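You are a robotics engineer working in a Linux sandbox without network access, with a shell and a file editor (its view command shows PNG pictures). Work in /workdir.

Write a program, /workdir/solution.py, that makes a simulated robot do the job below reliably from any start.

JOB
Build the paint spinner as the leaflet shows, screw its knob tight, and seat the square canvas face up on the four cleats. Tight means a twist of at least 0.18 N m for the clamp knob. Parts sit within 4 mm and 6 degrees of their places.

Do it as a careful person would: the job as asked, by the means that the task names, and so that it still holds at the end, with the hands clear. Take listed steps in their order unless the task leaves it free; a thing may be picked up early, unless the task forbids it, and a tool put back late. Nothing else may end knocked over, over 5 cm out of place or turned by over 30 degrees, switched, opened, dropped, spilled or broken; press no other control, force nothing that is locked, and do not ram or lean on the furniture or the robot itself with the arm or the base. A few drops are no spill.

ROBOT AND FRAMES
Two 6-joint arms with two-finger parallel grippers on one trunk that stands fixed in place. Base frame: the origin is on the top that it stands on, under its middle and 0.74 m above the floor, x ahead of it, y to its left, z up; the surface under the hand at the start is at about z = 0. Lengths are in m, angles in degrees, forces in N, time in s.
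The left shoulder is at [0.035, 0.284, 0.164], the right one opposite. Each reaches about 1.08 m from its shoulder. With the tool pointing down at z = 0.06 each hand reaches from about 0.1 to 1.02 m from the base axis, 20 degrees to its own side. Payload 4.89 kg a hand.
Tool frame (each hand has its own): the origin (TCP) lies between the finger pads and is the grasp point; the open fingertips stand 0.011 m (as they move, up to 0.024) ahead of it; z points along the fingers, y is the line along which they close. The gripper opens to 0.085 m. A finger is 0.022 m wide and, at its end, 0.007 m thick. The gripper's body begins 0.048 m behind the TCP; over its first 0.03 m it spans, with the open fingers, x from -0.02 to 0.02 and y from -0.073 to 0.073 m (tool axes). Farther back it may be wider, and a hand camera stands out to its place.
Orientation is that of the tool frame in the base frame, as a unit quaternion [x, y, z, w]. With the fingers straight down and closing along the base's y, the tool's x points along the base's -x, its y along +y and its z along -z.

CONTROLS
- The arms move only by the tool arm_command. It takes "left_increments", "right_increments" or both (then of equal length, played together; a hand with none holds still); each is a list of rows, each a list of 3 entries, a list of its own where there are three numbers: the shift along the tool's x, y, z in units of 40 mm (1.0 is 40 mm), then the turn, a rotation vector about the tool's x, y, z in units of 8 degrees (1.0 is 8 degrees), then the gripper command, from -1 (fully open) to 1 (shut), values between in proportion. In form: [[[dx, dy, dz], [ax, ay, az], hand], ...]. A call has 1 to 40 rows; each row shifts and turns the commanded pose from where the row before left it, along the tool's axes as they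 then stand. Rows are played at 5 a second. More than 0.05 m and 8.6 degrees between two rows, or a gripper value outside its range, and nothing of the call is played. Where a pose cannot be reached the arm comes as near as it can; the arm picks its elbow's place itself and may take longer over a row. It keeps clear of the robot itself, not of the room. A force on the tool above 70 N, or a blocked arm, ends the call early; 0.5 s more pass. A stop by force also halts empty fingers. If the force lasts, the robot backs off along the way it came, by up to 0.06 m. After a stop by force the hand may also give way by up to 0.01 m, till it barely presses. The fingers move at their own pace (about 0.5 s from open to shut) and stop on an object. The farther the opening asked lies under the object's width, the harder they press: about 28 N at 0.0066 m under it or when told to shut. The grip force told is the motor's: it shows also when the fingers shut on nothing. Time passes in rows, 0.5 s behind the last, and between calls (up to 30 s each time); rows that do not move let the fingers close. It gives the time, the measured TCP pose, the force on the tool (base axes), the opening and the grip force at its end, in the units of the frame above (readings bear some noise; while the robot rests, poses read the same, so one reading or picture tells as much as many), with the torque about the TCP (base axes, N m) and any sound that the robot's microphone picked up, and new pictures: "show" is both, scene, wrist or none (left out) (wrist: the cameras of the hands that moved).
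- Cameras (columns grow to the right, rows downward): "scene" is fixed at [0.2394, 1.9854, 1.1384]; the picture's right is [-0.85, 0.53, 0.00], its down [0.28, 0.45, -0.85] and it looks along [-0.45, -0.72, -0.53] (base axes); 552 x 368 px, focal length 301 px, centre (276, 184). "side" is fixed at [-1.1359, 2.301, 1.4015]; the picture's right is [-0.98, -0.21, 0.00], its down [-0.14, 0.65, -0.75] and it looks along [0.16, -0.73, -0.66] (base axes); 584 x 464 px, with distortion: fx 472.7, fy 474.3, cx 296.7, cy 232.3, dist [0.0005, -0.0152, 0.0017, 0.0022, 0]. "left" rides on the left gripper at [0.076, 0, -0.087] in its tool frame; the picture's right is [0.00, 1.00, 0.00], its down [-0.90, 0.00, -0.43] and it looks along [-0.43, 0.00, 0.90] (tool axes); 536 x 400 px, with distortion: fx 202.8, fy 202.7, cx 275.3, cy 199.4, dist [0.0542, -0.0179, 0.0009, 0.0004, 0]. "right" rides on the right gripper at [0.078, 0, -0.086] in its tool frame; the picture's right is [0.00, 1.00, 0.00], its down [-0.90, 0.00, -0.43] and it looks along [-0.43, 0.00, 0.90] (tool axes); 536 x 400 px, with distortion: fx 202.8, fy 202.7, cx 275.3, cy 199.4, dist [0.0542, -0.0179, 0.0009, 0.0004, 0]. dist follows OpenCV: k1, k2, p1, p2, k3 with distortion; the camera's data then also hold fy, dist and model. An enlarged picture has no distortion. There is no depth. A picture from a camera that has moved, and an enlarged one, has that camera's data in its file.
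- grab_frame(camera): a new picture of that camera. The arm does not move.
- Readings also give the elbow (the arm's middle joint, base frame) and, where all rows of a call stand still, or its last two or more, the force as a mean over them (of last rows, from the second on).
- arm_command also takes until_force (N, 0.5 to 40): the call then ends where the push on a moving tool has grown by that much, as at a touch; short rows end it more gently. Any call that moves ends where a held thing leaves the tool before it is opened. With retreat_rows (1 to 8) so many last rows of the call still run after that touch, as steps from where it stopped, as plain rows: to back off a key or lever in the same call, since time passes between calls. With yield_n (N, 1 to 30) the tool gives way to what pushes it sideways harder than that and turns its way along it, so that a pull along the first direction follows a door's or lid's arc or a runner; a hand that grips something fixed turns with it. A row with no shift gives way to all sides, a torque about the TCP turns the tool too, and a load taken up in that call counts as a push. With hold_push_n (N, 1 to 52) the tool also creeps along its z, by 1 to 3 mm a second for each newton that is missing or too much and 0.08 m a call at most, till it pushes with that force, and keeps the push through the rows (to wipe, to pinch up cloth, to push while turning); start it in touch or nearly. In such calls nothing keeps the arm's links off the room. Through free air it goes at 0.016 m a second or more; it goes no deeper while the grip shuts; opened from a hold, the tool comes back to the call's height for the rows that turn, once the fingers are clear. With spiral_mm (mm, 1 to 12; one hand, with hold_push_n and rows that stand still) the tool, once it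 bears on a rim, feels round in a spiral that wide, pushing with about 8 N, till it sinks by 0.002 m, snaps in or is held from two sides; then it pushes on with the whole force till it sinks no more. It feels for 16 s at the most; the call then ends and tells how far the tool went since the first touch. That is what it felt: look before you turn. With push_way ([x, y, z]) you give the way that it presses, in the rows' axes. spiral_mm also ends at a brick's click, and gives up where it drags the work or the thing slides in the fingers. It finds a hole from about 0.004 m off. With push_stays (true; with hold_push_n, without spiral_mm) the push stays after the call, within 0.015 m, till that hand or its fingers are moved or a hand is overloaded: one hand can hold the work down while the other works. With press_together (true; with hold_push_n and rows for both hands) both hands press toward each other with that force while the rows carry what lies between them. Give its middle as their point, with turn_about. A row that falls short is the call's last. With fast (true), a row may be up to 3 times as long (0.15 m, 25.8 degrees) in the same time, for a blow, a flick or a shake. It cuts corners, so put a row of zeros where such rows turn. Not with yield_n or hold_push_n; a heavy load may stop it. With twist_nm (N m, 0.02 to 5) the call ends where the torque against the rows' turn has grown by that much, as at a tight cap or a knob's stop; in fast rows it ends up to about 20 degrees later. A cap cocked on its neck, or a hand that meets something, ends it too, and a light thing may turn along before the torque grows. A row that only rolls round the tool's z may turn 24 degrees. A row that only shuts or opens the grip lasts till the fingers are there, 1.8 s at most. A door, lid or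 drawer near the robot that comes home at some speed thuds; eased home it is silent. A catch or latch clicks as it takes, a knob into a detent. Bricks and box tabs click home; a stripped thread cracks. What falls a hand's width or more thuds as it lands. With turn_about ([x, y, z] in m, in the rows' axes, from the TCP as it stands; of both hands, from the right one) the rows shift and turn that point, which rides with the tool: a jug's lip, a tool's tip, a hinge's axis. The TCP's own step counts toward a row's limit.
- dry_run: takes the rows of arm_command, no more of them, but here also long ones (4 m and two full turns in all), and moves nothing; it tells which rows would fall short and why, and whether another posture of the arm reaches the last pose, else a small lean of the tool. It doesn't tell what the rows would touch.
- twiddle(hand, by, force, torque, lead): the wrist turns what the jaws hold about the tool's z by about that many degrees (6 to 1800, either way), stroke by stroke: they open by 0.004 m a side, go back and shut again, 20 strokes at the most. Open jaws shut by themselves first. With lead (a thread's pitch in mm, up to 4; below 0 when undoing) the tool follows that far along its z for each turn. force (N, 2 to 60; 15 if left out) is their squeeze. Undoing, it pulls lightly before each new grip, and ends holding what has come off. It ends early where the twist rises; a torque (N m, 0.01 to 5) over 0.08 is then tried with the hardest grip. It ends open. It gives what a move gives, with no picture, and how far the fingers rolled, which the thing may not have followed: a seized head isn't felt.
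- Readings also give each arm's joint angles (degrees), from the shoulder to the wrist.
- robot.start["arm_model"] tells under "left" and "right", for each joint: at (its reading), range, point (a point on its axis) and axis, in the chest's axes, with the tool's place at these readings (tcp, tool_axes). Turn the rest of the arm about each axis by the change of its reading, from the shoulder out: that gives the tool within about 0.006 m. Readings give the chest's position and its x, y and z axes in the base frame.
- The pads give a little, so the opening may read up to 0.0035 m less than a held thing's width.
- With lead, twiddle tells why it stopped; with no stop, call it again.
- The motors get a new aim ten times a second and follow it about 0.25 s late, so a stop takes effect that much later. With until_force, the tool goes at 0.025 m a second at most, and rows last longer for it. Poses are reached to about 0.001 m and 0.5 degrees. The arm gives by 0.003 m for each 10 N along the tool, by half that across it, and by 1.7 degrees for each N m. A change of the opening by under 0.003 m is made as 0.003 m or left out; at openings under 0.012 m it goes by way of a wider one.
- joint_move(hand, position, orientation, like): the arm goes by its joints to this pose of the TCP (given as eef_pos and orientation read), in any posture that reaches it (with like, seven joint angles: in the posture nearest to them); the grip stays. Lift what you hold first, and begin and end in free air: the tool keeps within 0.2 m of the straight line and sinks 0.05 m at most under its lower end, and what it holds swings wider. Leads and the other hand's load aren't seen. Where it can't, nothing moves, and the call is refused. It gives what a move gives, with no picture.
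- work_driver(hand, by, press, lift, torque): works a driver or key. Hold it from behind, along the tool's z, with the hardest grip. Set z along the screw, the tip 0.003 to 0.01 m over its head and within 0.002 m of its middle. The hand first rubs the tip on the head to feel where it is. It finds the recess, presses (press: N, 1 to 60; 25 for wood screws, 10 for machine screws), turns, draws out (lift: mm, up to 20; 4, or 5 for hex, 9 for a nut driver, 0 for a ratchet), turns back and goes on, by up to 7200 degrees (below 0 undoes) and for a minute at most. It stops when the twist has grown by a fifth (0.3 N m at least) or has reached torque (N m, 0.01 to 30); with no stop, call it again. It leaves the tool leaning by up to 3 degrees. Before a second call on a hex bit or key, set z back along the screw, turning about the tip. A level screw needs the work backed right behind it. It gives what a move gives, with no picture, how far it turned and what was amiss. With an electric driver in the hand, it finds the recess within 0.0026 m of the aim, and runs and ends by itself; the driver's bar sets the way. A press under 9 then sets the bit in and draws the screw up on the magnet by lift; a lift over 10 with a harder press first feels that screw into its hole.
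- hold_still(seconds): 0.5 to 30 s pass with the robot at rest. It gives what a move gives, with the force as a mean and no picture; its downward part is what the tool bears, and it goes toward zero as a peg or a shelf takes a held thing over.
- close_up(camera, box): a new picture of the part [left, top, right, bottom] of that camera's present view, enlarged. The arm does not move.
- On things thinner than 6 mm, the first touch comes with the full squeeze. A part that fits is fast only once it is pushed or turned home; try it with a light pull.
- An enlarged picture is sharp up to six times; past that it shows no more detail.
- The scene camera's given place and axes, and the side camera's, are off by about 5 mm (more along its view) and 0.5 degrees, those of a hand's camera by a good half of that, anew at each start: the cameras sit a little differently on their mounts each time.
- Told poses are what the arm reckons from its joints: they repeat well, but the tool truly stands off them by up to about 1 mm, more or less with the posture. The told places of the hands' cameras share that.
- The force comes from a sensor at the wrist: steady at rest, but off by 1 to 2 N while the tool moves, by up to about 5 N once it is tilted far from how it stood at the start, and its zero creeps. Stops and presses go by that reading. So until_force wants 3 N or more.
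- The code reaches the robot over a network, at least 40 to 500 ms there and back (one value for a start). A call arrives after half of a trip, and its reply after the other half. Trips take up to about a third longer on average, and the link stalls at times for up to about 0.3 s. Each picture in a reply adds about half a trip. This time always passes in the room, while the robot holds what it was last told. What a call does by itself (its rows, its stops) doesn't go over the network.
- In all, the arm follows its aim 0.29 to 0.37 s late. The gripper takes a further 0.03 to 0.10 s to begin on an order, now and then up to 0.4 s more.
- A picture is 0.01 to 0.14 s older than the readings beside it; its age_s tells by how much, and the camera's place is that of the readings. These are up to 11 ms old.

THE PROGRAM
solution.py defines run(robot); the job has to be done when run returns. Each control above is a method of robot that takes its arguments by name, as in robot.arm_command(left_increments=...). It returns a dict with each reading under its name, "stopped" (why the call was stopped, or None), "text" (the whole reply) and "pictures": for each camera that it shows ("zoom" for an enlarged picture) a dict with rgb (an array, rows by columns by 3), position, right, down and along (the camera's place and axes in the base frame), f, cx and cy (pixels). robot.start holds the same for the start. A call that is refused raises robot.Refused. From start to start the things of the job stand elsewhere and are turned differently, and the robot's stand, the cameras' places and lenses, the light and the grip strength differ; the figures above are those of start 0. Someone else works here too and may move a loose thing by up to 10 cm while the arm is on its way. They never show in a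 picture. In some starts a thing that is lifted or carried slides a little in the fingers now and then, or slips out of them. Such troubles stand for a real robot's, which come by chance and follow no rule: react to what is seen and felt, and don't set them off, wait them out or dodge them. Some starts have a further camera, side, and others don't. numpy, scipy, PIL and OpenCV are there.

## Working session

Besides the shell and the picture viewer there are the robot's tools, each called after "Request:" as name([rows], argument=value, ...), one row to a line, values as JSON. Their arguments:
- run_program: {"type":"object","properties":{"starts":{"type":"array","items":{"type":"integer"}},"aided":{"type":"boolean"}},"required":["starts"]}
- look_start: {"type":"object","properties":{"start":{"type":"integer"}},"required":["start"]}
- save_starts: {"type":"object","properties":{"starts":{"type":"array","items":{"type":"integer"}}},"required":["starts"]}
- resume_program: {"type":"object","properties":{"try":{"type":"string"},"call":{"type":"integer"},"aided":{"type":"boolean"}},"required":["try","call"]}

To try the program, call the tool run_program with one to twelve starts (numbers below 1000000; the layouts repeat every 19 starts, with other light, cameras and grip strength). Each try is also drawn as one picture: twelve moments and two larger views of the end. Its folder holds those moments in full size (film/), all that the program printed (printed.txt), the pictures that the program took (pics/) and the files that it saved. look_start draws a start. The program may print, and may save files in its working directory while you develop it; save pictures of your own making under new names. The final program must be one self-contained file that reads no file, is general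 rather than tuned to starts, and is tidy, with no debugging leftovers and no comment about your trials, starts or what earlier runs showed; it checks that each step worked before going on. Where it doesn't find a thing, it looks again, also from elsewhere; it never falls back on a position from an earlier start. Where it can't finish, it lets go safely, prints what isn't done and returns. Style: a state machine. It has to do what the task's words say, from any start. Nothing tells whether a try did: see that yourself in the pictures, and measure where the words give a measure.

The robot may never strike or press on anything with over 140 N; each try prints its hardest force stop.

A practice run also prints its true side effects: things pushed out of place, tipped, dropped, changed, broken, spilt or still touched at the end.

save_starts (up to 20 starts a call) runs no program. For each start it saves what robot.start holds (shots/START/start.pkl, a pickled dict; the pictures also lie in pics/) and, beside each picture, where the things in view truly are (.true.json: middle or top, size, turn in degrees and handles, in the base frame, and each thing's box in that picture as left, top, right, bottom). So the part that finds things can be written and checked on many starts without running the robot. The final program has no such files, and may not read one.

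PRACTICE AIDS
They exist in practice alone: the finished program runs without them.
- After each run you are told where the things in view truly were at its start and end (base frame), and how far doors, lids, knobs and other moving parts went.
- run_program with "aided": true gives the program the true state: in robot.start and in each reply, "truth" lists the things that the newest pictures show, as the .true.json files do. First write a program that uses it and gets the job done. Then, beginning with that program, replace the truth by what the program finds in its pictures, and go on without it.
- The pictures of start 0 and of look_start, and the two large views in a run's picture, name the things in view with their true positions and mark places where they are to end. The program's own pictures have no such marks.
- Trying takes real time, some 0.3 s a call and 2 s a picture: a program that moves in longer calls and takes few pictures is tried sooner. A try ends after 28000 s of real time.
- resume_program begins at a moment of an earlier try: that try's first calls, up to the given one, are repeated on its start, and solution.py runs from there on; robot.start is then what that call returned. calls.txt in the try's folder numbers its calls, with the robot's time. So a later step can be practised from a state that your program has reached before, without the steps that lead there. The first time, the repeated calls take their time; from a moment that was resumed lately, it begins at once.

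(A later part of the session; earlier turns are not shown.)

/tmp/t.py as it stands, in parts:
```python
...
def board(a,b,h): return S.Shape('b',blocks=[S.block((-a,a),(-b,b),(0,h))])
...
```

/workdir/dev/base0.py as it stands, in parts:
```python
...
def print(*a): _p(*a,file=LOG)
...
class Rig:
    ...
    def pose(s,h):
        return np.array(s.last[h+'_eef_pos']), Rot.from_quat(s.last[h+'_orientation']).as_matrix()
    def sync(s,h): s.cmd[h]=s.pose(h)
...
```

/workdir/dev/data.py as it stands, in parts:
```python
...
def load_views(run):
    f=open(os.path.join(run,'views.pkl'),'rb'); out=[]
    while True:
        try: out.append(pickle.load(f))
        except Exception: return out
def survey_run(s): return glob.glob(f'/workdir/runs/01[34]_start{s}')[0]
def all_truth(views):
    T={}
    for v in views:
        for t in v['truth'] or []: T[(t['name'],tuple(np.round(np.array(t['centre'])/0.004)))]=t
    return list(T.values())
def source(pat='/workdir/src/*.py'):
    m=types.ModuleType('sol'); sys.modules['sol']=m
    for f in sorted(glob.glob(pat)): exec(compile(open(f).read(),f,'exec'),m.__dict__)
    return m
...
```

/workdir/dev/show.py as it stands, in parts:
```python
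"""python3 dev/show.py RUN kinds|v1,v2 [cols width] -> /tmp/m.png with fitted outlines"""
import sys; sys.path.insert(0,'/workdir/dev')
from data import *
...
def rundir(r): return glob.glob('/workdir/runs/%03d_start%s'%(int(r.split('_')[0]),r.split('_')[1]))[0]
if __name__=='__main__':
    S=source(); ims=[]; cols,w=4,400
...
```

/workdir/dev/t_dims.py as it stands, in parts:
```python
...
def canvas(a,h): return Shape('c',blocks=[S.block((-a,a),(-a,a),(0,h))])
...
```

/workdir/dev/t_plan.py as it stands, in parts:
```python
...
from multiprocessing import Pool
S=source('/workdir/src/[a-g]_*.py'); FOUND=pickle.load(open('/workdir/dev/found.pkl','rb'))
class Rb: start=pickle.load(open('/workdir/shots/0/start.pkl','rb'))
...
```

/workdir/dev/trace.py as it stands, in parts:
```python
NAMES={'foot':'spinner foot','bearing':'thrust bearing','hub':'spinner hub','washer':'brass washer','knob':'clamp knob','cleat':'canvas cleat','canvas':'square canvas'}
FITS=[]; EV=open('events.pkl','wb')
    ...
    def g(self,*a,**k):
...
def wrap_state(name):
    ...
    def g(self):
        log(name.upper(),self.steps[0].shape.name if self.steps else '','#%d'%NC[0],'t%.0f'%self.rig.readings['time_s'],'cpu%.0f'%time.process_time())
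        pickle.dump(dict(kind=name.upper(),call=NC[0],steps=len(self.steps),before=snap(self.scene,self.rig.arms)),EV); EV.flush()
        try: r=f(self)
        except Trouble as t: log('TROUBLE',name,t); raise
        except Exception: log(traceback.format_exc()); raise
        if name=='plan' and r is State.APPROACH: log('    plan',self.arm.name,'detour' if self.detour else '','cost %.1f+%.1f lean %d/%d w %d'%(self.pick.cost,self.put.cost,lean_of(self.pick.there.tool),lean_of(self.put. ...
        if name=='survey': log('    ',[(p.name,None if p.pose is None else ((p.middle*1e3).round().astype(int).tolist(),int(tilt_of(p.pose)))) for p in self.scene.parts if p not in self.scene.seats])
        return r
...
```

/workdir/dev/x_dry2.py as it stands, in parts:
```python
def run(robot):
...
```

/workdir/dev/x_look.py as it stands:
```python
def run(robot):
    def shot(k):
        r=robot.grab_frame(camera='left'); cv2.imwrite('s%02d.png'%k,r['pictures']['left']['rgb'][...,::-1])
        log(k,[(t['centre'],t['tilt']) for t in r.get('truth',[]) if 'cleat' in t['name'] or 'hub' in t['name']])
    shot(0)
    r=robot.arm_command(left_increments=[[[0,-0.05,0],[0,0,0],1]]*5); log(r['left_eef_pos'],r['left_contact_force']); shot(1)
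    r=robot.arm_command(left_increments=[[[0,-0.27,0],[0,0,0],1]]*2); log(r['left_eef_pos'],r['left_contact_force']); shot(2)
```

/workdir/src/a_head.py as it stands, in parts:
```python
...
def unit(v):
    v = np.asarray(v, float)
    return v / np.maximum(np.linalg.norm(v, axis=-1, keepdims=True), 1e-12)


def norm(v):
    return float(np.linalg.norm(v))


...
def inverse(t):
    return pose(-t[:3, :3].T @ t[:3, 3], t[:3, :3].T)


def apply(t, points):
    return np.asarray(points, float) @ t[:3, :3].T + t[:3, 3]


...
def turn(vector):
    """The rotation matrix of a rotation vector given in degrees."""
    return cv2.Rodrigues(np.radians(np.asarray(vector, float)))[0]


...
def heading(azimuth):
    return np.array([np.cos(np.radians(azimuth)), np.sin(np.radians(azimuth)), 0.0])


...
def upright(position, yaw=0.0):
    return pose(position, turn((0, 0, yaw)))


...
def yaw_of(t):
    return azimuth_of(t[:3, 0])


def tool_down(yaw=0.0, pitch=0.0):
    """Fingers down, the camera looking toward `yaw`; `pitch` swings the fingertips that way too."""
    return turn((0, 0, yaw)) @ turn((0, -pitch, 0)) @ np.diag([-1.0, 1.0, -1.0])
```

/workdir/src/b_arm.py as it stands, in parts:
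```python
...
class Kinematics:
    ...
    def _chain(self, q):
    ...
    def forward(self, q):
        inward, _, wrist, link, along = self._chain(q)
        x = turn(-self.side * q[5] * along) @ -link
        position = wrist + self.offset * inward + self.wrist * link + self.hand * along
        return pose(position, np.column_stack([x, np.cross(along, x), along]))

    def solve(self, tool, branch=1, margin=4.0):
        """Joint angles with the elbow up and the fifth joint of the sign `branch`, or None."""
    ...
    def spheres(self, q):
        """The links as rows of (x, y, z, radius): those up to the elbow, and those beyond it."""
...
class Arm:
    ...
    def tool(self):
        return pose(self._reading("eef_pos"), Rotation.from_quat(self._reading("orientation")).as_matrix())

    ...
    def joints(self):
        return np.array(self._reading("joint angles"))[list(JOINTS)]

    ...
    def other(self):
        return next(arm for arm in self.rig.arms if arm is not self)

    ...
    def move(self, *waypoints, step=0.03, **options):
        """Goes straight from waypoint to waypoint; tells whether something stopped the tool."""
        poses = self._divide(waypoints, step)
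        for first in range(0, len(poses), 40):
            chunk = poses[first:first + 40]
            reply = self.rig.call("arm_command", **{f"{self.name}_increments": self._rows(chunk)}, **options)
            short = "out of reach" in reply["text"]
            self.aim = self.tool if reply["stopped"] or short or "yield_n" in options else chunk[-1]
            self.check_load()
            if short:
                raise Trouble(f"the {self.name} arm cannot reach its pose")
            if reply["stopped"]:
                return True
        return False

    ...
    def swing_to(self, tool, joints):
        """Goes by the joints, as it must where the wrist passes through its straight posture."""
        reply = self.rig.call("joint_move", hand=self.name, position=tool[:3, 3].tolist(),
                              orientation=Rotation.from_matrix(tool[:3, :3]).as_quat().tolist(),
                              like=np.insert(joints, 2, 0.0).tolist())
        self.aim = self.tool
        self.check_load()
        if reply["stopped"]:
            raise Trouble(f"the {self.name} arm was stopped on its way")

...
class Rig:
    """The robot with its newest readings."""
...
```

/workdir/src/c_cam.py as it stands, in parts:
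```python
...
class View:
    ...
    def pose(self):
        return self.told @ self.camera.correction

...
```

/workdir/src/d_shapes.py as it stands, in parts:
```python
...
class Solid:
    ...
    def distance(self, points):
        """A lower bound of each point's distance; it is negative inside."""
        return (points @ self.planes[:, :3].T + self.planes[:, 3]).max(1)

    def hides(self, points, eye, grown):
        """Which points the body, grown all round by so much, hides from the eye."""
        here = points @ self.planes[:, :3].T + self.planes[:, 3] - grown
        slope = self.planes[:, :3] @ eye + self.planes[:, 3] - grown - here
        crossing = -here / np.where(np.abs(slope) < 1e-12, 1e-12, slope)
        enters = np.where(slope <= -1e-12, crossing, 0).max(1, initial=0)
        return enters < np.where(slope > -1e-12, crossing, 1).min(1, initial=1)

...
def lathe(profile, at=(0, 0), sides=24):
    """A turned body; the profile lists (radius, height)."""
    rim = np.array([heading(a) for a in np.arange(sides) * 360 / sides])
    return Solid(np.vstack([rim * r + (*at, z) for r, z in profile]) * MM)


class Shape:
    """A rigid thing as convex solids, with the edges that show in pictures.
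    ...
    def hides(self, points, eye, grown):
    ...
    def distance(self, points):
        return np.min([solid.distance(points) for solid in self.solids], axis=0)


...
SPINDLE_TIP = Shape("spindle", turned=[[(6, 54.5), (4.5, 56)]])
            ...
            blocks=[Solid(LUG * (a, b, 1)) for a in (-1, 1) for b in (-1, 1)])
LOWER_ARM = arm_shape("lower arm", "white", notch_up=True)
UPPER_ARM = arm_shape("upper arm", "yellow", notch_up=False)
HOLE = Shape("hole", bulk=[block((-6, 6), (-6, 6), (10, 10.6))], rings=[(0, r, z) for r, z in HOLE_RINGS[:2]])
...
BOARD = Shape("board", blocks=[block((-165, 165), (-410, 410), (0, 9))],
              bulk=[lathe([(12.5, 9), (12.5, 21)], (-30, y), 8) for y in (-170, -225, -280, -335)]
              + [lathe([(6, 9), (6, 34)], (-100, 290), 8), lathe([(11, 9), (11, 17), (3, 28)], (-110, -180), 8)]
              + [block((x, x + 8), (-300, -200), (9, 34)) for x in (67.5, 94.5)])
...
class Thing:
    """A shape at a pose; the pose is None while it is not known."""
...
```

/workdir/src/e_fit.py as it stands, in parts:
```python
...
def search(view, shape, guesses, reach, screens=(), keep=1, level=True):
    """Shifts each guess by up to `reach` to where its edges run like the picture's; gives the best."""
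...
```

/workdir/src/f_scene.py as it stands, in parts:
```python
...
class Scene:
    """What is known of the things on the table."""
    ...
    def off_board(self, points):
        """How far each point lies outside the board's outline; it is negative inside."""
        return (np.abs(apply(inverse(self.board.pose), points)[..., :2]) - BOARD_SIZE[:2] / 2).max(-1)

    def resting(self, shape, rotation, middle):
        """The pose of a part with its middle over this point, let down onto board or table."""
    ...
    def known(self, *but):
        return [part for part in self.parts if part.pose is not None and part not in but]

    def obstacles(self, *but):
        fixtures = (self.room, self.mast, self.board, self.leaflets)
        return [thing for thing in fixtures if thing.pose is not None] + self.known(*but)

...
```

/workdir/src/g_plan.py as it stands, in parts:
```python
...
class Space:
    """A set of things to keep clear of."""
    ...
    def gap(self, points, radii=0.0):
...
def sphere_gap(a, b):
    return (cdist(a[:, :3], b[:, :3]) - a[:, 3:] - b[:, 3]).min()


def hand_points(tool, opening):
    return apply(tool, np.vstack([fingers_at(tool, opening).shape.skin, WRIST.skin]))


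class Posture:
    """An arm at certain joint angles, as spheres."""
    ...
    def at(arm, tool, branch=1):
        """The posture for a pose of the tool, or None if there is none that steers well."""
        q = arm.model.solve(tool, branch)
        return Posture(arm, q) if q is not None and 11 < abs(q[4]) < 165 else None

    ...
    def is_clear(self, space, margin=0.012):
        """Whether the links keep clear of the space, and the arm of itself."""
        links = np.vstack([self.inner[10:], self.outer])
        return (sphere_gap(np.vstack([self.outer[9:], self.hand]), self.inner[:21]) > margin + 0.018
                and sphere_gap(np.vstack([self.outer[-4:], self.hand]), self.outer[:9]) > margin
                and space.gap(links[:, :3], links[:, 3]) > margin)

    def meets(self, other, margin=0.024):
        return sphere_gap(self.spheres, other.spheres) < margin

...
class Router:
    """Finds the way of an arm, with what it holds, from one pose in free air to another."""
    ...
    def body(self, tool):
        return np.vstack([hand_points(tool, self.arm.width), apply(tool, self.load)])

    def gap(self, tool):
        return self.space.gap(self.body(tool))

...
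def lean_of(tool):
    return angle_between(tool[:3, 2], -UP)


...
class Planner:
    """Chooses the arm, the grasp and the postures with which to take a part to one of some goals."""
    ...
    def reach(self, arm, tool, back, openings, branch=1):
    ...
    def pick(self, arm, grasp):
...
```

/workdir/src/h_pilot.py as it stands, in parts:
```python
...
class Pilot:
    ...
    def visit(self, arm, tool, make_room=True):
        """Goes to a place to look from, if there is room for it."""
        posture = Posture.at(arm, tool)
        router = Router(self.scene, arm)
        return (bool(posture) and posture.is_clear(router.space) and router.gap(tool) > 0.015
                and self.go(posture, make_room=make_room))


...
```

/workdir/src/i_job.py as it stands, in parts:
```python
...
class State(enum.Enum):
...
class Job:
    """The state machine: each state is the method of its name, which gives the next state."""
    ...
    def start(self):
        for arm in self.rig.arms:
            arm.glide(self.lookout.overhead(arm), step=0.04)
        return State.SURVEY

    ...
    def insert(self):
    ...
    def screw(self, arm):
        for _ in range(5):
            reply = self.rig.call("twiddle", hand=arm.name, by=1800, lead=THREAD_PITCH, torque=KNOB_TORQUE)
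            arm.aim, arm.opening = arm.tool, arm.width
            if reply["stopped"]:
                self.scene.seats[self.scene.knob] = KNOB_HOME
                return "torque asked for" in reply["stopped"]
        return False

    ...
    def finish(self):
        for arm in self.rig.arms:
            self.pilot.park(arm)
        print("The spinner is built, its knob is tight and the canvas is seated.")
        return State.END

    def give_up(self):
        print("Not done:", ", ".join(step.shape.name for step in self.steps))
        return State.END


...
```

```bash
cd /workdir; export OMP_NUM_THREADS=1; cat > dev/t_dry.py <<'EOF'
import sys,re; sys.path.insert(0,'dev')
from show import *
S=source(); from scipy.spatial.distance import cdist
class R0: start=pickle.load(open('runs/028_start9/start.pkl','rb'))
rig=S.Rig(R0)
N=np.array(['base']*5+['sh']*5+['up']*11+['elb']*4+['fore']*11+['w1']*5+['w2']*4+['w3']*6+['tip','mid','palm']*2+['cam']*2+['blk'])
def seg(P,a,b):
    t=np.clip((P-a)@(b-a)/((b-a)@(b-a)),0,1); return np.linalg.norm(P-a-t[:,None]*(b-a),axis=1)
def caps(arm,q):
    inw,elb,wr,link,al=arm.model._chain(q); b=arm.model.base; u=S.unit(elb-b)
    return {'base':(b-0.1*S.UP,b+0.02*S.UP,0.06),'sh':(b+0.038*inw,b+0.158*inw,0.06),'up':(b+.138*inw,b+.138*inw+0.4*u,0.05)}
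rows=[]
for name,w,oq,Q,text in pickle.load(open('runs/028_start9/dry.pkl','rb')):
    m=re.search(r'\(row (\d+): the arm would meet the other arm; short by ([\d.]+) m',text)
    a=getattr(rig,name); O=S.Posture(a.other,oq)
    if not m:
        if 'short' in text: continue
        k=len(Q)-1
    else:
        k0=k=int(m[1])-1; sh=float(m[2])
        if sh>0.008: continue
        while k>0 and S.norm(a.model.forward(Q[k])[:3,3]-a.model.forward(Q[k0])[:3,3])<sh-0.0007: k-=1
    p=S.Posture(a,Q[k]); s,b=p.spheres,O.spheres; d=cdist(s[:,:3],b[:,:3])-s[:,3:]-b[:,3]; i,j=np.unravel_index(d.argmin(),d.shape)
    H=S.hand_points(p.tool,w); g=min(((seg(H,x,y)-r).min(),n,(seg(H,x,y)).argmin()) for n,(x,y,r) in caps(a.other,oq).items())
    rows.append((bool(m),N[i],N[j],round(d.min()*1e3),g[1],round(g[0]*1e3),(S.apply(S.inverse(p.tool),H[g[2]])*1e3).round().astype(int).tolist(),round(H[g[2],2]*1e3)))
from collections import defaultdict
G=defaultdict(list)
for r in rows: G[(r[0],r[1],r[4])].append((r[3],r[5]))
for k in sorted(G): print(k,len(G[k]),'sphere',np.percentile([x[0] for x in G[k]],[0,50,100]),'points',sorted(x[1] for x in G[k]))
for r in sorted(rows,key=lambda r:-r[5])[:30]:
    if r[1] not in('w1','w2','w3','fore'): print(r)
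EOF
python3 dev/t_dry.py
```

```text
(False, np.str_('cam'), 'up') 3 sphere [-35. -35. -35.] points [-31, -30, -26]
(False, np.str_('mid'), 'sh') 4 sphere [-36. -36. -35.] points [-25, -25, -9, -4]
(False, np.str_('mid'), 'up') 1 sphere [-35. -35. -35.] points [-18]
(False, np.str_('tip'), 'sh') 3 sphere [-36. -35. -35.] points [-22, -21, -15]
(False, np.str_('w3'), 'up') 1 sphere [-36. -36. -36.] points [3]
(True, np.str_('blk'), 'up') 7 sphere [-16.   7.  16.] points [-5, 9, 13, 13, 22, 24, 25]
(True, np.str_('cam'), 'up') 63 sphere [-32.  -8.  19.] points [-30, -27, -26, -24, -17, -13, -10, -10, -9, -9, -8, -8, -8, -7, -7, -7, -7, -7, -6, -6, -6, -6, -6, -5, -5, -5, -4, -4, -3, -3, -2, -2, -1, -1, 0, 0, 1, 2, 2, 4, 4, 4, 7, 7, 8, 9, 10, 11, 11, 11, 11, 13, 14, 15, 16, 17, 18, 19, 20, 20, 22, 23, 25]
(True, np.str_('mid'), 'sh') 14 sphere [-32. -13.  16.] points [-23, -13, -8, -7, -6, 0, 2, 4, 12, 15, 21, 21, 25, 26]
(True, np.str_('mid'), 'up') 19 sphere [-9.  3. 17.] points [0, 3, 6, 7, 9, 10, 11, 13, 13, 16, 18, 19, 20, 21, 22, 22, 23, 24, 25]
(True, np.str_('palm'), 'up') 7 sphere [-9.  2. 20.] points [2, 10, 12, 12, 12, 28, 28]
(True, np.str_('tip'), 'sh') 40 sphere [-31.   -2.5  19. ] points [0, 0, 0, 3, 3, 5, 6, 9, 9, 9, 9, 11, 11, 12, 13, 14, 14, 15, 15, 15, 16, 16, 17, 17, 19, 19, 19, 20, 20, 20, 21, 21, 21, 22, 23, 24, 26, 29, 30, 31]
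(True, np.str_('tip'), 'up') 9 sphere [-32.  -9.  11.] points [-21, -16, -10, -2, 2, 11, 14, 15, 16]
(True, np.str_('w1'), 'sh') 1 sphere [6. 6. 6.] points [26]
(True, np.str_('w2'), 'up') 7 sphere [-31.  15.  30.] points [-23, 23, 27, 29, 38, 41, 45]
(True, np.str_('w3'), 'up') 1 sphere [53. 53. 53.] points [60]
(True, np.str_('tip'), np.str_('up'), 18, 'sh', 31, [11, -32, 21], 236)
(True, np.str_('tip'), np.str_('sh'), 19, 'sh', 30, [11, 32, 21], 238)
(True, np.str_('tip'), np.str_('sh'), 17, 'sh', 29, [-11, -48, 13], 190)
(True, np.str_('palm'), np.str_('up'), 20, 'up', 28, [-14, 66, -76], 300)
(True, np.str_('palm'), np.str_('up'), 20, 'up', 28, [14, 68, -82], 295)
(True, np.str_('mid'), np.str_('sh'), 15, 'sh', 26, [14, -71, -33], 224)
(True, np.str_('tip'), np.str_('sh'), 14, 'sh', 26, [-11, 47, 13], 184)
(True, np.str_('mid'), np.str_('sh'), 16, 'sh', 25, [14, -71, -33], 226)
(True, np.str_('cam'), np.str_('up'), 19, 'up', 25, [102, -15, -104], 370)
(True, np.str_('mid'), np.str_('sh'), 17, 'up', 25, [-14, 69, -91], 272)
(True, np.str_('blk'), np.str_('up'), 16, 'up', 25, [-57, 18, -75], 244)
(True, np.str_('mid'), np.str_('up'), 8, 'up', 24, [35, 39, -68], 316)
(True, np.str_('tip'), np.str_('up'), 5, 'sh', 24, [-11, 22, 24], 215)
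(True, np.str_('blk'), np.str_('up'), 14, 'up', 24, [-57, 18, -124], 264)
(True, np.str_('cam'), np.str_('up'), 15, 'up', 23, [102, -15, -104], 378)
(True, np.str_('tip'), np.str_('sh'), 11, 'sh', 23, [11, -23, 24], 219)
(True, np.str_('mid'), np.str_('up'), 7, 'up', 23, [14, -56, -25], 292)
(True, np.str_('mid'), np.str_('up'), 14, 'up', 22, [-14, -71, -33], 293)
(True, np.str_('blk'), np.str_('up'), 14, 'up', 22, [-57, 18, -124], 284)
(True, np.str_('mid'), np.str_('up'), 9, 'up', 22, [-14, 66, -76], 325)
(True, np.str_('tip'), np.str_('sh'), -9, 'sh', 22, [8, 46, -22], 211)
(True, np.str_('cam'), np.str_('up'), 13, 'up', 22, [96, -15, -94], 268)
```

```bash
cd /workdir; export OMP_NUM_THREADS=1; python3 - <<'EOF'
import sys; sys.path.insert(0,'dev')
from show import *
S=source()
F=pickle.load(open('dev/found.pkl','rb')); print(type(F),len(F),type(F[0]),F[0].keys() if isinstance(F[0],dict) else [type(x) for x in F[0]])
short={'spinner foot':'foot','thrust bearing':'bear','spinner hub':'hub','brass washer':'wash','clamp knob':'knob','canvas cleat':'c','lower arm':'lo','upper arm':'up'}
for s in range(19):
    T=all_truth(load_views(survey_run(s))); b=[t for t in T if 'board' in t['name']][0]; B=np.array(b['centre'][:2])
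    print(s,(B*1e3).astype(int),b['yaw'],' '.join('%s%s%s'%(short[n],tuple(((np.array(t['centre'][:2])-B)*1e3).round().astype(int).tolist()),'!' if t['tilt']>3 else '') for n in short for t in T if t['name']==n).replace(', ',','))
EOF
```

```text
<class 'list'> 19 <class 'list'> [<class 'numpy.ndarray'>, <class 'numpy.ndarray'>, <class 'numpy.ndarray'>, <class 'numpy.ndarray'>, <class 'numpy.ndarray'>, <class 'numpy.ndarray'>, <class 'numpy.ndarray'>, <class 'numpy.ndarray'>, <class 'numpy.ndarray'>, <class 'numpy.ndarray'>, <class 'numpy.ndarray'>, <class 'numpy.ndarray'>, <class 'numpy.ndarray'>]
0 [355 -35] -90.0 foot(49,-14) bear(-54,180) hub(-116,335) wash(-110,-180) knob(-279,-58) c(136,-163) c(26,-394) c(-53,-381)! c(32,-271) lo(129,242) up(50,265)
1 [355 -35] -90.0 foot(24,-14) bear(-47,-115) hub(-148,33) wash(-110,-180) knob(-257,5) c(46,-156) c(-37,-384) c(102,-352) c(48,-226) lo(-11,240) up(74,270)
2 [355  65] -90.0 foot(15,-8) bear(-54,141) hub(-155,70) wash(-110,-180) knob(-177,-302)! c(-30,-170) c(145,-232) c(69,-372) c(44,-294) lo(-34,327) up(62,350)
3 [305  15] -90.0 foot(53,66) bear(-110,-107) hub(-133,265) wash(-110,-180) knob(-313,-204) c(105,-133) c(129,-237) c(24,-274) c(1,-385) lo(-30,299) up(114,303)
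4 [355  65] -90.0 foot(-35,0) bear(-117,127) hub(-151,305) wash(-110,-180) knob(-149,-23) c(106,102) c(47,-319) c(139,-249) c(20,-373) lo(-9,367) up(90,311)
5 [305  15] -90.0 foot(-34,-46) bear(-58,80) hub(-232,85) wash(-110,-180) knob(-221,-78) c(98,-7) c(160,-289) c(7,-317)! c(-13,-409) lo(-10,265) up(50,265)
6 [345  64] -90.0 foot(80,-9) bear(-92,115) hub(-151,292) wash(-110,-180) knob(-76,-396) c(39,-212) c(43,-259) c(63,-382) c(-9,-302) lo(-10,265) up(65,326)
7 [305  15] -90.0 foot(-35,0) bear(-181,280)! hub(-149,190) wash(-110,-180) knob(-315,-136) c(93,23) c(-11,-390) c(160,-305) c(16,-256) lo(-10,265) up(75,249)
8 [355  65] -90.0 foot(-26,64) bear(-285,182) hub(-162,330) wash(-110,-180) knob(-230,31) c(121,99) c(20,-335) c(60,-384) c(6,-390) lo(-34,329) up(50,352)
9 [305  65] -90.0 foot(97,10) bear(-131,356) hub(-102,30) wash(-110,-180) knob(-199,21) c(-20,-98) c(6,-405) c(20,-284) c(19,-357) lo(-10,265) up(88,278)
10 [355  15] -90.0 foot(61,-29) bear(-162,23) hub(-163,328) wash(-110,-180) knob(-104,-306) c(28,-185) c(143,-273) c(23,-323)! c(-28,-454)! lo(-18,326) up(82,317)
11 [301 -72] -90.0 foot(1,2) bear(-171,-128)! hub(-91,336) wash(-109,-180) knob(-108,-373) c(-30,-123) c(13,-247) c(146,-295) c(-5,-400) lo(-7,374) up(66,245)
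12 [344 -14] -89.0 foot(38,86) bear(-118,-16) hub(-100,379) wash(-109,-181) knob(-80,-357) c(6,-106) c(44,-252) c(-23,-360) c(30,-308) lo(-12,317) up(92,343)
13 [355  65] -90.0 foot(15,30) bear(-107,318) hub(-244,89) wash(-110,-180) knob(-263,-216) c(24,-290) c(131,-340) c(57,-374) c(-21,-97) lo(-10,265) up(50,265)
14 [355 -35] -90.0 foot(-24,-23) bear(-60,127) hub(-146,305) wash(-110,-180) knob(-178,-282)! c(121,109) c(-17,-386) c(123,-260) c(14,-301) lo(-15,300) up(128,283)
15 [305  65] -90.0 foot(-2,-23) bear(-143,-1) hub(-77,354) wash(-110,-180) knob(-253,-147) c(131,-39) c(38,-356) c(-32,-418) c(24,-273) lo(-10,265) up(32,254)
16 [355  15] -90.0 foot(-30,-24) bear(-322,160) hub(-142,359) wash(-110,-180) knob(-272,-105) c(47,-219) c(126,-310) c(33,-323) c(-20,-387) lo(-10,265) up(84,284)
17 [355 -35] -90.0 foot(83,-26) bear(-94,113) hub(-205,272)! wash(-110,-180) knob(-57,3) c(23,110) c(13,-442)! c(137,-322) c(142,-232) lo(-10,265) up(93,292)
18 [355 -35] -90.0 foot(-34,-56) bear(-220,81) hub(-95,170) wash(-110,-180) knob(-257,-69) c(127,-53) c(77,-359) c(130,-314) c(30,-386) lo(-35,332) up(94,321)
```

```bash
cd /workdir; export OMP_NUM_THREADS=1 OPENBLAS_NUM_THREADS=1; cat > dev/sim.py <<'EOF'
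"""Offline kinematic run of the state machine with perfect perception. python3 dev/sim.py 0-18 | 100-140 [-v]"""
import sys,time,traceback; sys.path.insert(0,'/workdir/dev')
from show import *
from scipy.spatial.transform import Rotation
S=source(); cv2.setNumThreads(1)
FOUND=pickle.load(open('/workdir/dev/found.pkl','rb'))
def set_board(sc,B): sc.board.pose=sc.leaflets.pose=B; sc.room.pose=S.upright(B[:3,3])
def split(F): return (F[0],F[1:]) if abs(F[0][2,3])<1e-4 and abs(F[1][2,3]-0.009)<2e-3 else (F[-1],F[:-1])
def layout(n):
    if n<19: return split(FOUND[n])
    rng=np.random.default_rng(n); sc=S.Scene(); B=S.upright((rng.uniform(.30,.356),rng.uniform(-.07,.066),0),rng.normal(0,.5)); set_board(sc,B)
    sc.canvas.pose=B@S.RACK
    bases=[S.Thing(S.Shape('b',bulk=[S.lathe([(78,0),(78,100)])]),S.pose((.06,y,0))) for y in(-.42,.42)]
    pegs=S.Thing(S.Shape('p',bulk=S.BOARD.solids[1:]),B)
    for k,p in enumerate(sc.parts[:11]):
        for t in range(500):
            b,P=split(FOUND[rng.integers(19)]); j=rng.integers(7,11) if k>=7 else k
            m=S.apply(B@S.inverse(b)@P[j],p.shape.middle)+np.r_[rng.normal(0,.025,2),0]*(p is not sc.washer)
            Q=S.turn((0,0,90+rng.normal(0,10) if 'arm' in p.name else rng.uniform(0,360)))
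            if k>=7 and rng.random()<.09: Q=Q@S.turn((0,80,0))
            off=sc.off_board(m)
            if p is sc.hub and -.006<off<.045 and rng.random()<.6: Q=Q@S.turn((0,60,0))@S.turn((0,0,rng.uniform(0,90)))
            elif p.shape in(S.BEARING,S.KNOB) and 0<off<.013: Q=S.turn((0,-17,0))
            elif p is sc.hub and -.002<off<.016 or k>=7 and abs(off)<.005: continue
            p.pose=sc.resting(p.shape,Q,m); sk=S.apply(p.pose,p.shape.skin)
            if p is sc.washer or S.Space(sc.known(p)+bases+[pegs,sc.mast,sc.leaflets]).gap(sk)>.008 and S.norm((m-S.apply(B,S.WASHER_STAND))[:2])>.045: break
    return B,[p.pose for p in sc.parts]
class Fake:
    class Refused(Exception): pass
    def __init__(s,n):
        s.start=pickle.load(open('/workdir/shots/%d/start.pkl'%(n%19),'rb')); s.r=dict(s.start); s.hits={}; s.n=0; s.state=''
    def bind(s,job): s.job=job; s.aim={a.name:a.tool for a in job.rig.arms}
    def put(s,a,T,q):
        s.r[a.name+'_eef_pos']=T[:3,3].copy(); s.r[a.name+'_orientation']=Rotation.from_matrix(T[:3,:3]).as_quat(); s.r[a.name+'_joint angles']=np.insert(q,2,0); s.aim[a.name]=T
        job=s.job; p=S.Posture(a,q); H=S.hand_points(T,s.r[a.name+'_width']); L=np.vstack([p.inner[10:],p.outer])
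        g={'hand':s.space.gap(H),'link':s.space.gap(L[:,:3],L[:,3]),'arm':S.sphere_gap(p.spheres,S.Posture(a.other,a.other.joints).spheres)-.015,
           'self':S.sphere_gap(np.vstack([p.outer[9:],p.hand]),p.inner[:21])-.02}
        if a.load and s.state=='carry': g['load']=s.space.gap(S.apply(T@a.grip,a.load.shape.skin))
        for k,v in g.items():
            key=(s.state,job.steps[0].shape.name if job.steps else '',k)
            if v<0: s.hits[key]=min(s.hits.get(key,0),round(v*1e3))
    def reply(s,text='',stopped=None):
        s.n+=1; s.r['time_s']+=0.8; return dict(s.r,text=text,stopped=stopped)
    def arm_command(s,left_increments=None,right_increments=None,**k):
        a=s.job.rig.arms[left_increments is None]; T=s.aim[a.name]; q=a.joints; s.space=S.Space(s.job.scene.obstacles(s.job.part,a.load))
        for d,w,g in left_increments or right_increments:
            assert S.norm(d)*.04<=.0501 and S.norm(w)*8<=8.6
            T=T@S.pose(np.array(d)*.04,S.turn(np.array(w)*8)); q2=a.model.solve(T,1 if q[4]>0 else -1,0.0); s.r['time_s']+=.2
            if q2 is None or np.abs(q2-q).max()>60: return s.reply('out of reach')
            q=q2; o=(1-g)/2*.085; s.r[a.name+'_width']=o if o>.002 or s.state not in('grasp',) and not a.load else s.job.grasp_plan.width; s.put(a,T,q)
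        return s.reply()
    def joint_move(s,hand,position,orientation,like):
        a=getattr(s.job.rig,hand); s.space=S.Space(s.job.scene.obstacles(s.job.part)); s.hits[(s.state,'','joint_move')]=0
        s.put(a,S.pose(position,Rotation.from_quat(orientation).as_matrix()),np.array(like)[list(S.JOINTS)]); return s.reply()
    def hold_still(s,seconds): return s.reply()
    def twiddle(s,**k): return s.reply('','torque asked for')
def simulate(n,verbose=False,hook=None):
    B,P=layout(n); robot=Fake(n); job=S.Job(robot); robot.bind(job); sc=job.scene; out=[]; t0=time.process_time(); true=dict(zip(sc.parts,P))
    S.print=lambda *a: out.append((job.steps[0].shape.name+' ' if job.steps else '')+' '.join(map(str,a)))
    for a in job.rig.arms: a.camera.look_wide=lambda: None
    sc.find_board=lambda v: set_board(sc,B)
    def find(v,wanted):
        for p in wanted: p.pose=true[p]
    sc.find=find; L=job.lookout
    def calibrate(arm):
        tip=S.apply(sc.foot.pose,S.SPINDLE_TIP.middle); ok=0
        for yaw,offset in S.SPINDLE_VIEWS:
            R=S.tool_down(yaw-45*arm.model.side); ok+=job.pilot.visit(arm,S.pose(tip-R@offset*1e-3,R))
        if ok<5: out.append('calib only %d'%ok)
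    def inspect(arm,part):
        eye=(arm.tool@arm.camera.mount)[:3,3]; o=S.Posture(arm.other,arm.other.joints)
        if any(t.hides([part.middle],eye) for t in sc.known(part)+[sc.mast] if t.distance([part.middle])[0]>.009) or S.sphere_gap(np.c_[np.linspace(eye,part.middle,20),np.zeros(20)],np.vstack([o.spheres,S.Posture(arm,arm.joints).inner]))<0: out.append('hidden '+part.name)
        return True
    L.calibrate=calibrate; L.inspect=inspect; L.gauge=lambda *a: None; L.locate=lambda *a: None; L.find_hole=lambda a,g: g; L.is_seated=lambda *a: True; L.missing=lambda *a: []
    def wrap(name):
        f=getattr(job,name)
        def g():
            robot.state=name; t=time.process_time()
            if hook: hook(job,name)
            try: r=f()
            finally:
                for p in sc.known(): true[p]=p.pose
            if name=='plan' and r is S.State.APPROACH:
                if job.detour: out.append('detour '+job.part.name)
                if verbose: print('plan',job.part.name,(job.part.middle*1e3).round(),job.arm.name,'cost %.1f+%.1f lean %d/%d w %d'%(job.pick.cost,job.put.cost,S.lean_of(job.pick.there.tool),S.lean_of(job.put.there.tool),job.grasp_plan.width*1e3),job.pick.there.q.round(),job.put.there.q.round(),'cpu %.1f t %d'%(time.process_time()-t,robot.r['time_s']))
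            return r
        setattr(job,name,g)
    for st in S.State:
        if st is not S.State.END: wrap(st.name.lower())
    S.MOST_TROUBLES=3
    try: job.run()
    except KeyboardInterrupt: return job
    except Exception: out.append(traceback.format_exc())
    done=not job.steps; msgs=[m for m in dict.fromkeys(out) if 'is built' not in m and 'Not done' not in m]
    return '%d %s t%d cpu%d %s %s'%(n,'ok' if done else 'FAIL',robot.r['time_s'],time.process_time()-t0,['%s%s'%(m,' x%d'%out.count(m) if out.count(m)>1 else '') for m in msgs] or '',' '.join('%s:%s'%('/'.join(k),v) for k,v in robot.hits.items()))
if __name__=='__main__':
    from multiprocessing import Pool
    N=[]
    for a in sys.argv[1].split(','): N+=list(range(int(a.split('-')[0]),int(a.split('-')[-1])+1))
    if '-v' in sys.argv:
        for n in N: print(simulate(n,True))
    else:
        with Pool(2) as Pl:
            clean=[]
            for o in Pl.imap(simulate,N):
                if len(o.replace('carry//joint_move:0','').replace('finish//joint_move:0','').split())>4: print(o[:400],flush=True)
                else: clean.append([int(o.split()[2][1:]),int(o.split()[3][3:])])
            print('clean',len(clean),'of',len(N),'time,cpu',np.mean(clean,0) if clean else '')
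EOF
time python3 dev/sim.py 0-18
```

```text
0 ok t589 cpu11  grasp/cleat/hand:0
1 FAIL t278 cpu7 ['knob TIGHTEN: the other hand finds no way to the cross x4'] 
2 FAIL t244 cpu6 ['knob APPROACH: there is no free way for the left arm x4'] 
3 FAIL t217 cpu5 ['upper arm CARRY: there is no free way for the left arm x4'] 
5 FAIL t268 cpu13 ['knob APPROACH: there is no free way for the left arm x4'] 
8 FAIL t570 cpu10 ['canvas INSERT: the right hand finds no place from which to watch x4'] 
9 FAIL t195 cpu10 ['bearing PLAN: there is no way to take hold of the bearing x4'] 
10 FAIL t289 cpu5 ['knob TIGHTEN: there is no room for both hands at the spinner x4'] 
11 FAIL t308 cpu7 ['knob TIGHTEN: there is no room for both hands at the spinner x4'] 
14 ok t616 cpu12  grasp/knob/hand:-1 carry//joint_move:0 finish//joint_move:0
15 FAIL t269 cpu5 ['knob TIGHTEN: there is no room for both hands at the spinner x4'] 
16 FAIL t272 cpu8 ['lower arm PLAN: there is no way to take hold of the lower arm x4'] 
18 FAIL t286 cpu5 ['knob TIGHTEN: there is no room for both hands at the spinner x4'] 
clean 6 of 19 time,cpu [600.      13.6667]
real	1m41.111s
user	3m13.877s
sys	0m0.241s
```

```bash
cd /workdir; export OMP_NUM_THREADS=1 OPENBLAS_NUM_THREADS=1; cat > dev/why.py <<'EOF'
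"""python3 dev/why.py N: runs the sim to its first Trouble and tells what blocked the routes"""
from sim import *
from collections import Counter
from scipy.spatial.distance import cdist
NM=lambda p: np.array(['base']*5+['sh']*5+['up']*11+['elb']*4+['fore']*11+['w1']*5+['w2']*4+['w3']*6+['hand']*len(p.hand))
def pair(a,b,na,nb):
    d=cdist(a[:,:3],b[:,:3])-a[:,3:]-b[:,3]; i,j=np.unravel_index(d.argmin(),d.shape); return '%s-%s %d'%(na[i],nb[j],d.min()*1e3)
def reason(r,p,other,margin,floor):
    if p is None: return 'no ik'
    N=NM(p)
    if not p.is_clear(r.space,0.008):
        L=np.vstack([p.inner[10:],p.outer]); return 'unclear self %s fore %s link %d'%(pair(p.spheres[34:],p.inner[:21],N[34:],N),pair(p.spheres[47:],p.outer[:9],N[47:],N[25:]),r.space.gap(L[:,:3],L[:,3])*1e3)
    if p.meets(other,0.019): return 'other '+pair(p.spheres,other.spheres,N,N)
    b=r.body(p.tool)
    if b[:,2].min()<=floor: return 'floor'
    if r.space.gap(b)<=margin: return 'gap %d<%d'%(r.space.gap(b)*1e3,margin*1e3)
    return 'load'
for n in map(int,sys.argv[1].split(',')):
    LOGS=[]; al=S.Router.allows; ex=S.Router.exits; rt=S.Router.route; last=[]
    def allows(r,p,other,margin,floor=0.0):
        ok=al(r,p,other,margin,floor)
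        if not ok: last.append(reason(r,p,other,margin,floor))
        return ok
    def exits(r,st,other):
        del last[:]; o=ex(r,st,other); LOGS.append('   exits %s n=%d %s'%((st.tool[:3,3]*1e3).round(),len(o),last[:3])); del last[:]; return o
    def route(r,a,b,other,*x):
        LOGS.append('route %s other %s'%(r.arm.name,other.q.round())); o=rt(r,a,b,other,*x); LOGS.append('   -> %s %s'%(bool(o),Counter(' '.join(x.split()[:2]) for x in last).most_common(3))); return o
    S.Router.allows,S.Router.exits,S.Router.route=allows,exits,route
    def hook(job,name):
        if name=='recover': raise KeyboardInterrupt
        del LOGS[:]
    job=simulate(n,False,hook); print('==',n,[a.joints.round() for a in job.rig.arms]); print('\n'.join(l[:220] for l in LOGS[:int(sys.argv[2]) if len(sys.argv)>2 else 12]))
    S.Router.allows,S.Router.exits,S.Router.route=al,ex,rt
EOF
python3 dev/why.py 1,2,3,5 8
```

```text
== 1 [array([ 42.,  12., 100., 111.,  90.,   2.]), array([ 10., -22.,  80.,  58.,  90., -15.])]
route left other [ 10. -22.  80.  58.  90. -15.]
   exits [380. -53. 197.] n=11 ['other w3-hand 15', 'other w1-hand 16']
   exits [379. -49. 197.] n=17 []
   -> True []
route right other [ 42.  12. 100. 111.  90.   2.]
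   exits [ 306. -240.  524.] n=10 ['no ik']
   exits [249.  61. 113.] n=4 ['other w1-w2 9', 'other w3-up 15']
   -> False [('other hand-w3', 9), ('other hand-w2', 3), ('other w3-fore', 3)]
== 2 [array([-25., -22.,  80.,  58.,  90., -15.]), array([-25., -22.,  80.,  58.,  90., -15.])]
route left other [-105.  -30.   60.   30.   90.  -15.]
   exits [370.  57. 182.] n=17 []
   exits [ 175. -236.   75.] n=4 ['other w3-elb 15', 'other w3-elb 18']
   -> True []
route right other [ 33.   0. 115. 115.  90. -18.]
   exits [ 364. -414.  524.] n=10 ['no ik']
   exits [ 168. -535.  630.] n=0 ['no ik']
   -> False []
== 3 [array([  2.,  -2., 136., 134.,  90., -85.]), array([-25., -22.,  80.,  58.,  90., -15.])]
route left other [-25. -22.  80.  58.  90. -15.]
   exits [421. 275.  75.] n=0 ['gap 4<6']
   exits [396.  60. 171.] n=17 []
   -> False []
route left other [-25. -22.  80.  58.  90. -15.]
   exits [421. 275.  75.] n=0 ['gap 4<6']
   exits [396.  60. 171.] n=17 []
   -> False []
== 5 [array([-25., -22.,  80.,  58.,  90., -15.]), array([ 10., -22.,  80.,  58.,  90., -15.])]
route left other [-75. -30.  60.  30.  90. -15.]
   exits [272. -32. 184.] n=34 []
   exits [ 85. -69.  66.] n=0 ['other w3-up 17', 'other w3-up 12']
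   -> False []
route left other [-105.  -30.   60.   30.   90.  -15.]
   exits [272. -32. 184.] n=34 []
   exits [ 85. -69.  66.] n=5 ['other w3-elb 3', 'other w1-elb 0']
   -> True [('gap 14<16', 1)]
```

```bash
cd /workdir; export OMP_NUM_THREADS=1 OPENBLAS_NUM_THREADS=1; grep -h twiddle runs/027_start[0278]/log.txt | cut -c1-420; cat > /tmp/t.py <<'EOF'
import sys; sys.path.insert(0,'/workdir/dev')
from sim import *
for n in (10,11,15,18):
    def hook(job,name):
        if name=='tighten': raise KeyboardInterrupt
    job=simulate(n,False,hook); sc=job.scene; pl=S.Planner(sc,None); print(n,sc.spinner[:2,3],S.yaw_of(sc.spinner))
    for a in job.rig.arms:
        for az in S.yaw_of(sc.spinner)+np.arange(0,360,90):
            o=[]
            for flip in(0,180):
              for pitch in (25,35,50,60,75):
                f=S.tool_down(az+180,pitch)@S.turn((0,0,flip)); tip=sc.spinner[:3,3]+.107*S.heading(az)+.067*S.UP; T=S.pose(tip-.023*f[:,2],f)
                r=pl.reach(a,T,-.05*f[:,2],[.045]); p=S.Posture.at(a,T); o.append('%.1f'%r.cost if r else 'col' if p else '-')
            print('  ',a.name,round(az),*o)
EOF
python3 /tmp/t.py
```

```text
  #179 twiddle right {'hand': 'right', 'by': 1800, 'lead': 1.25, 'torque': 0.3} [0.4033, -0.0493, 0.1241] F [0.1, 0.3, -0.8] w 0.0516  ['fingers rolled: 1060.0', 'strokes: 7']
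  #180 twiddle right {'hand': 'right', 'by': 1800, 'lead': 1.25, 'torque': 0.3} [0.4041, -0.049, 0.1218] F [-0.6, 0.3, 0.3] w 0.0516  ['fingers rolled: 900.0', 'strokes: 6']
  #181 twiddle right {'hand': 'right', 'by': 1800, 'lead': 1.25, 'torque': 0.3} [0.4031, -0.049, 0.1215] F [0.1, 0.5, 0.4] w 0.0521 the twist at the wrist rose to the torque asked for ['fingers rolled: 202.0', 'strokes: 4']
  #184 twiddle left {'hand': 'left', 'by': 1800, 'lead': 1.25, 'torque': 0.3} [0.3697, 0.0569, 0.1236] F [-0.3, -0.5, -0.3] w 0.0504  ['fingers rolled: 1040.0', 'strokes: 7']
  #185 twiddle left {'hand': 'left', 'by': 1800, 'lead': 1.25, 'torque': 0.3} [0.3704, 0.0569, 0.1203] F [-0.4, -0.6, -0.8] w 0.0504  ['fingers rolled: 900.0', 'strokes: 6']
  #186 twiddle left {'hand': 'left', 'by': 1800, 'lead': 1.25, 'torque': 0.3} [0.3699, 0.0562, 0.1195] F [-0.7, 0.1, -0.2] w 0.0484 the twist at the wrist rose to the torque asked for ['fingers rolled: 235.0', 'strokes: 4']
  #210 twiddle right {'hand': 'right', 'by': 1800, 'lead': 1.25, 'torque': 0.3} [0.2703, 0.0141, 0.1249] F [-0.4, -0.4, -0.4] w 0.0516  ['fingers rolled: 1040.0', 'strokes: 7']
  #211 twiddle right {'hand': 'right', 'by': 1800, 'lead': 1.25, 'torque': 0.3} [0.2706, 0.0136, 0.1224] F [0.3, 0.1, 0.6] w 0.0516  ['fingers rolled: 900.0', 'strokes: 6']
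  #212 twiddle right {'hand': 'right', 'by': 1800, 'lead': 1.25, 'torque': 0.3} [0.2707, 0.0136, 0.1215] F [-0.4, 0.2, -0.8] w 0.0516 the twist at the wrist rose to the torque asked for ['fingers rolled: 269.0', 'strokes: 4']
  #173 twiddle right {'hand': 'right', 'by': 1800, 'lead': 1.25, 'torque': 0.3} [0.3289, 0.1293, 0.1246] F [0.1, 0.3, 0.1] w 0.0503  ['fingers rolled: 1060.0', 'strokes: 7']
  #174 twiddle right {'hand': 'right', 'by': 1800, 'lead': 1.25, 'torque': 0.3} [0.3299, 0.1294, 0.122] F [-0.1, 0.3, 0.6] w 0.0496  ['fingers rolled: 900.0', 'strokes: 6']
  #175 twiddle right {'hand': 'right', 'by': 1800, 'lead': 1.25, 'torque': 0.3} [0.3291, 0.1291, 0.1211] F [-0.7, 0.4, 0.5] w 0.0488 the twist at the wrist rose to the torque asked for ['fingers rolled: 230.0', 'strokes: 4']
10 [ 0.4171 -0.0144] 45.0
   left 45 1.9 col col col col 1.4 2.1 col col col
   left 135 1.5 3.0 col - - 3.1 4.5 col - -
   left 225 1.5 2.3 4.0 col col 1.5 2.2 3.9 col col
   left 315 - - - - - 1.5 3.1 col - -
   right 45 - - - - - 1.3 2.6 col - -
   right 135 1.5 2.2 3.9 4.9 col 1.4 2.1 3.8 4.8 col
   right 225 1.8 3.3 - - - 3.2 4.6 - - -
   right 315 1.9 col col col col 1.4 2.1 col col col
11 [ 0.301  -0.0691] 35.0
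   left 35 1.5 2.2 col col col 1.4 2.1 col col col
   left 125 1.7 3.1 - - col - - - - -
   left 215 col 2.9 4.1 5.1 col 2.1 2.8 4.0 4.9 col
   left 305 - - - - - col col col - -
   right 35 - - - - - 1.3 2.0 col col col
   right 125 1.5 2.7 4.1 5.4 col 1.4 2.6 3.8 4.7 col
   right 215 col - - - - - - - - -
   right 305 col col col col col col col col col col
15 [0.3025 0.0425] 40.0
   left 40 1.5 2.2 col col col 1.4 2.1 3.3 col col
   left 130 col - - - - col - - - -
   left 220 1.5 2.7 col 5.4 7.9 1.4 2.6 col 5.0 6.7
   left 310 - - - - - col col col col col
   right 40 - - - - - 1.4 2.3 col col -
   right 130 2.2 2.9 4.2 col col 2.0 2.8 4.0 col col
   right 220 1.7 3.0 col col - 3.3 4.6 col col -
   right 310 col col col col col col col col col col
18 [ 0.3203 -0.0897] 25.000000000000004
   left 25 1.5 2.2 col col col 1.4 2.1 col col col
   left 115 1.4 2.9 col - - 2.4 3.8 col - -
   left 205 col 2.8 4.1 5.1 7.5 2.1 2.8 4.0 5.0 7.2
   left 295 col - - - - col col - - -
   right 25 - - - - - 1.3 2.0 col col col
   right 115 1.5 2.2 4.3 5.6 col 1.4 2.1 3.8 4.7 col
   right 205 col - - - col col - - - col
   right 295 col col col col col col col col col col
```

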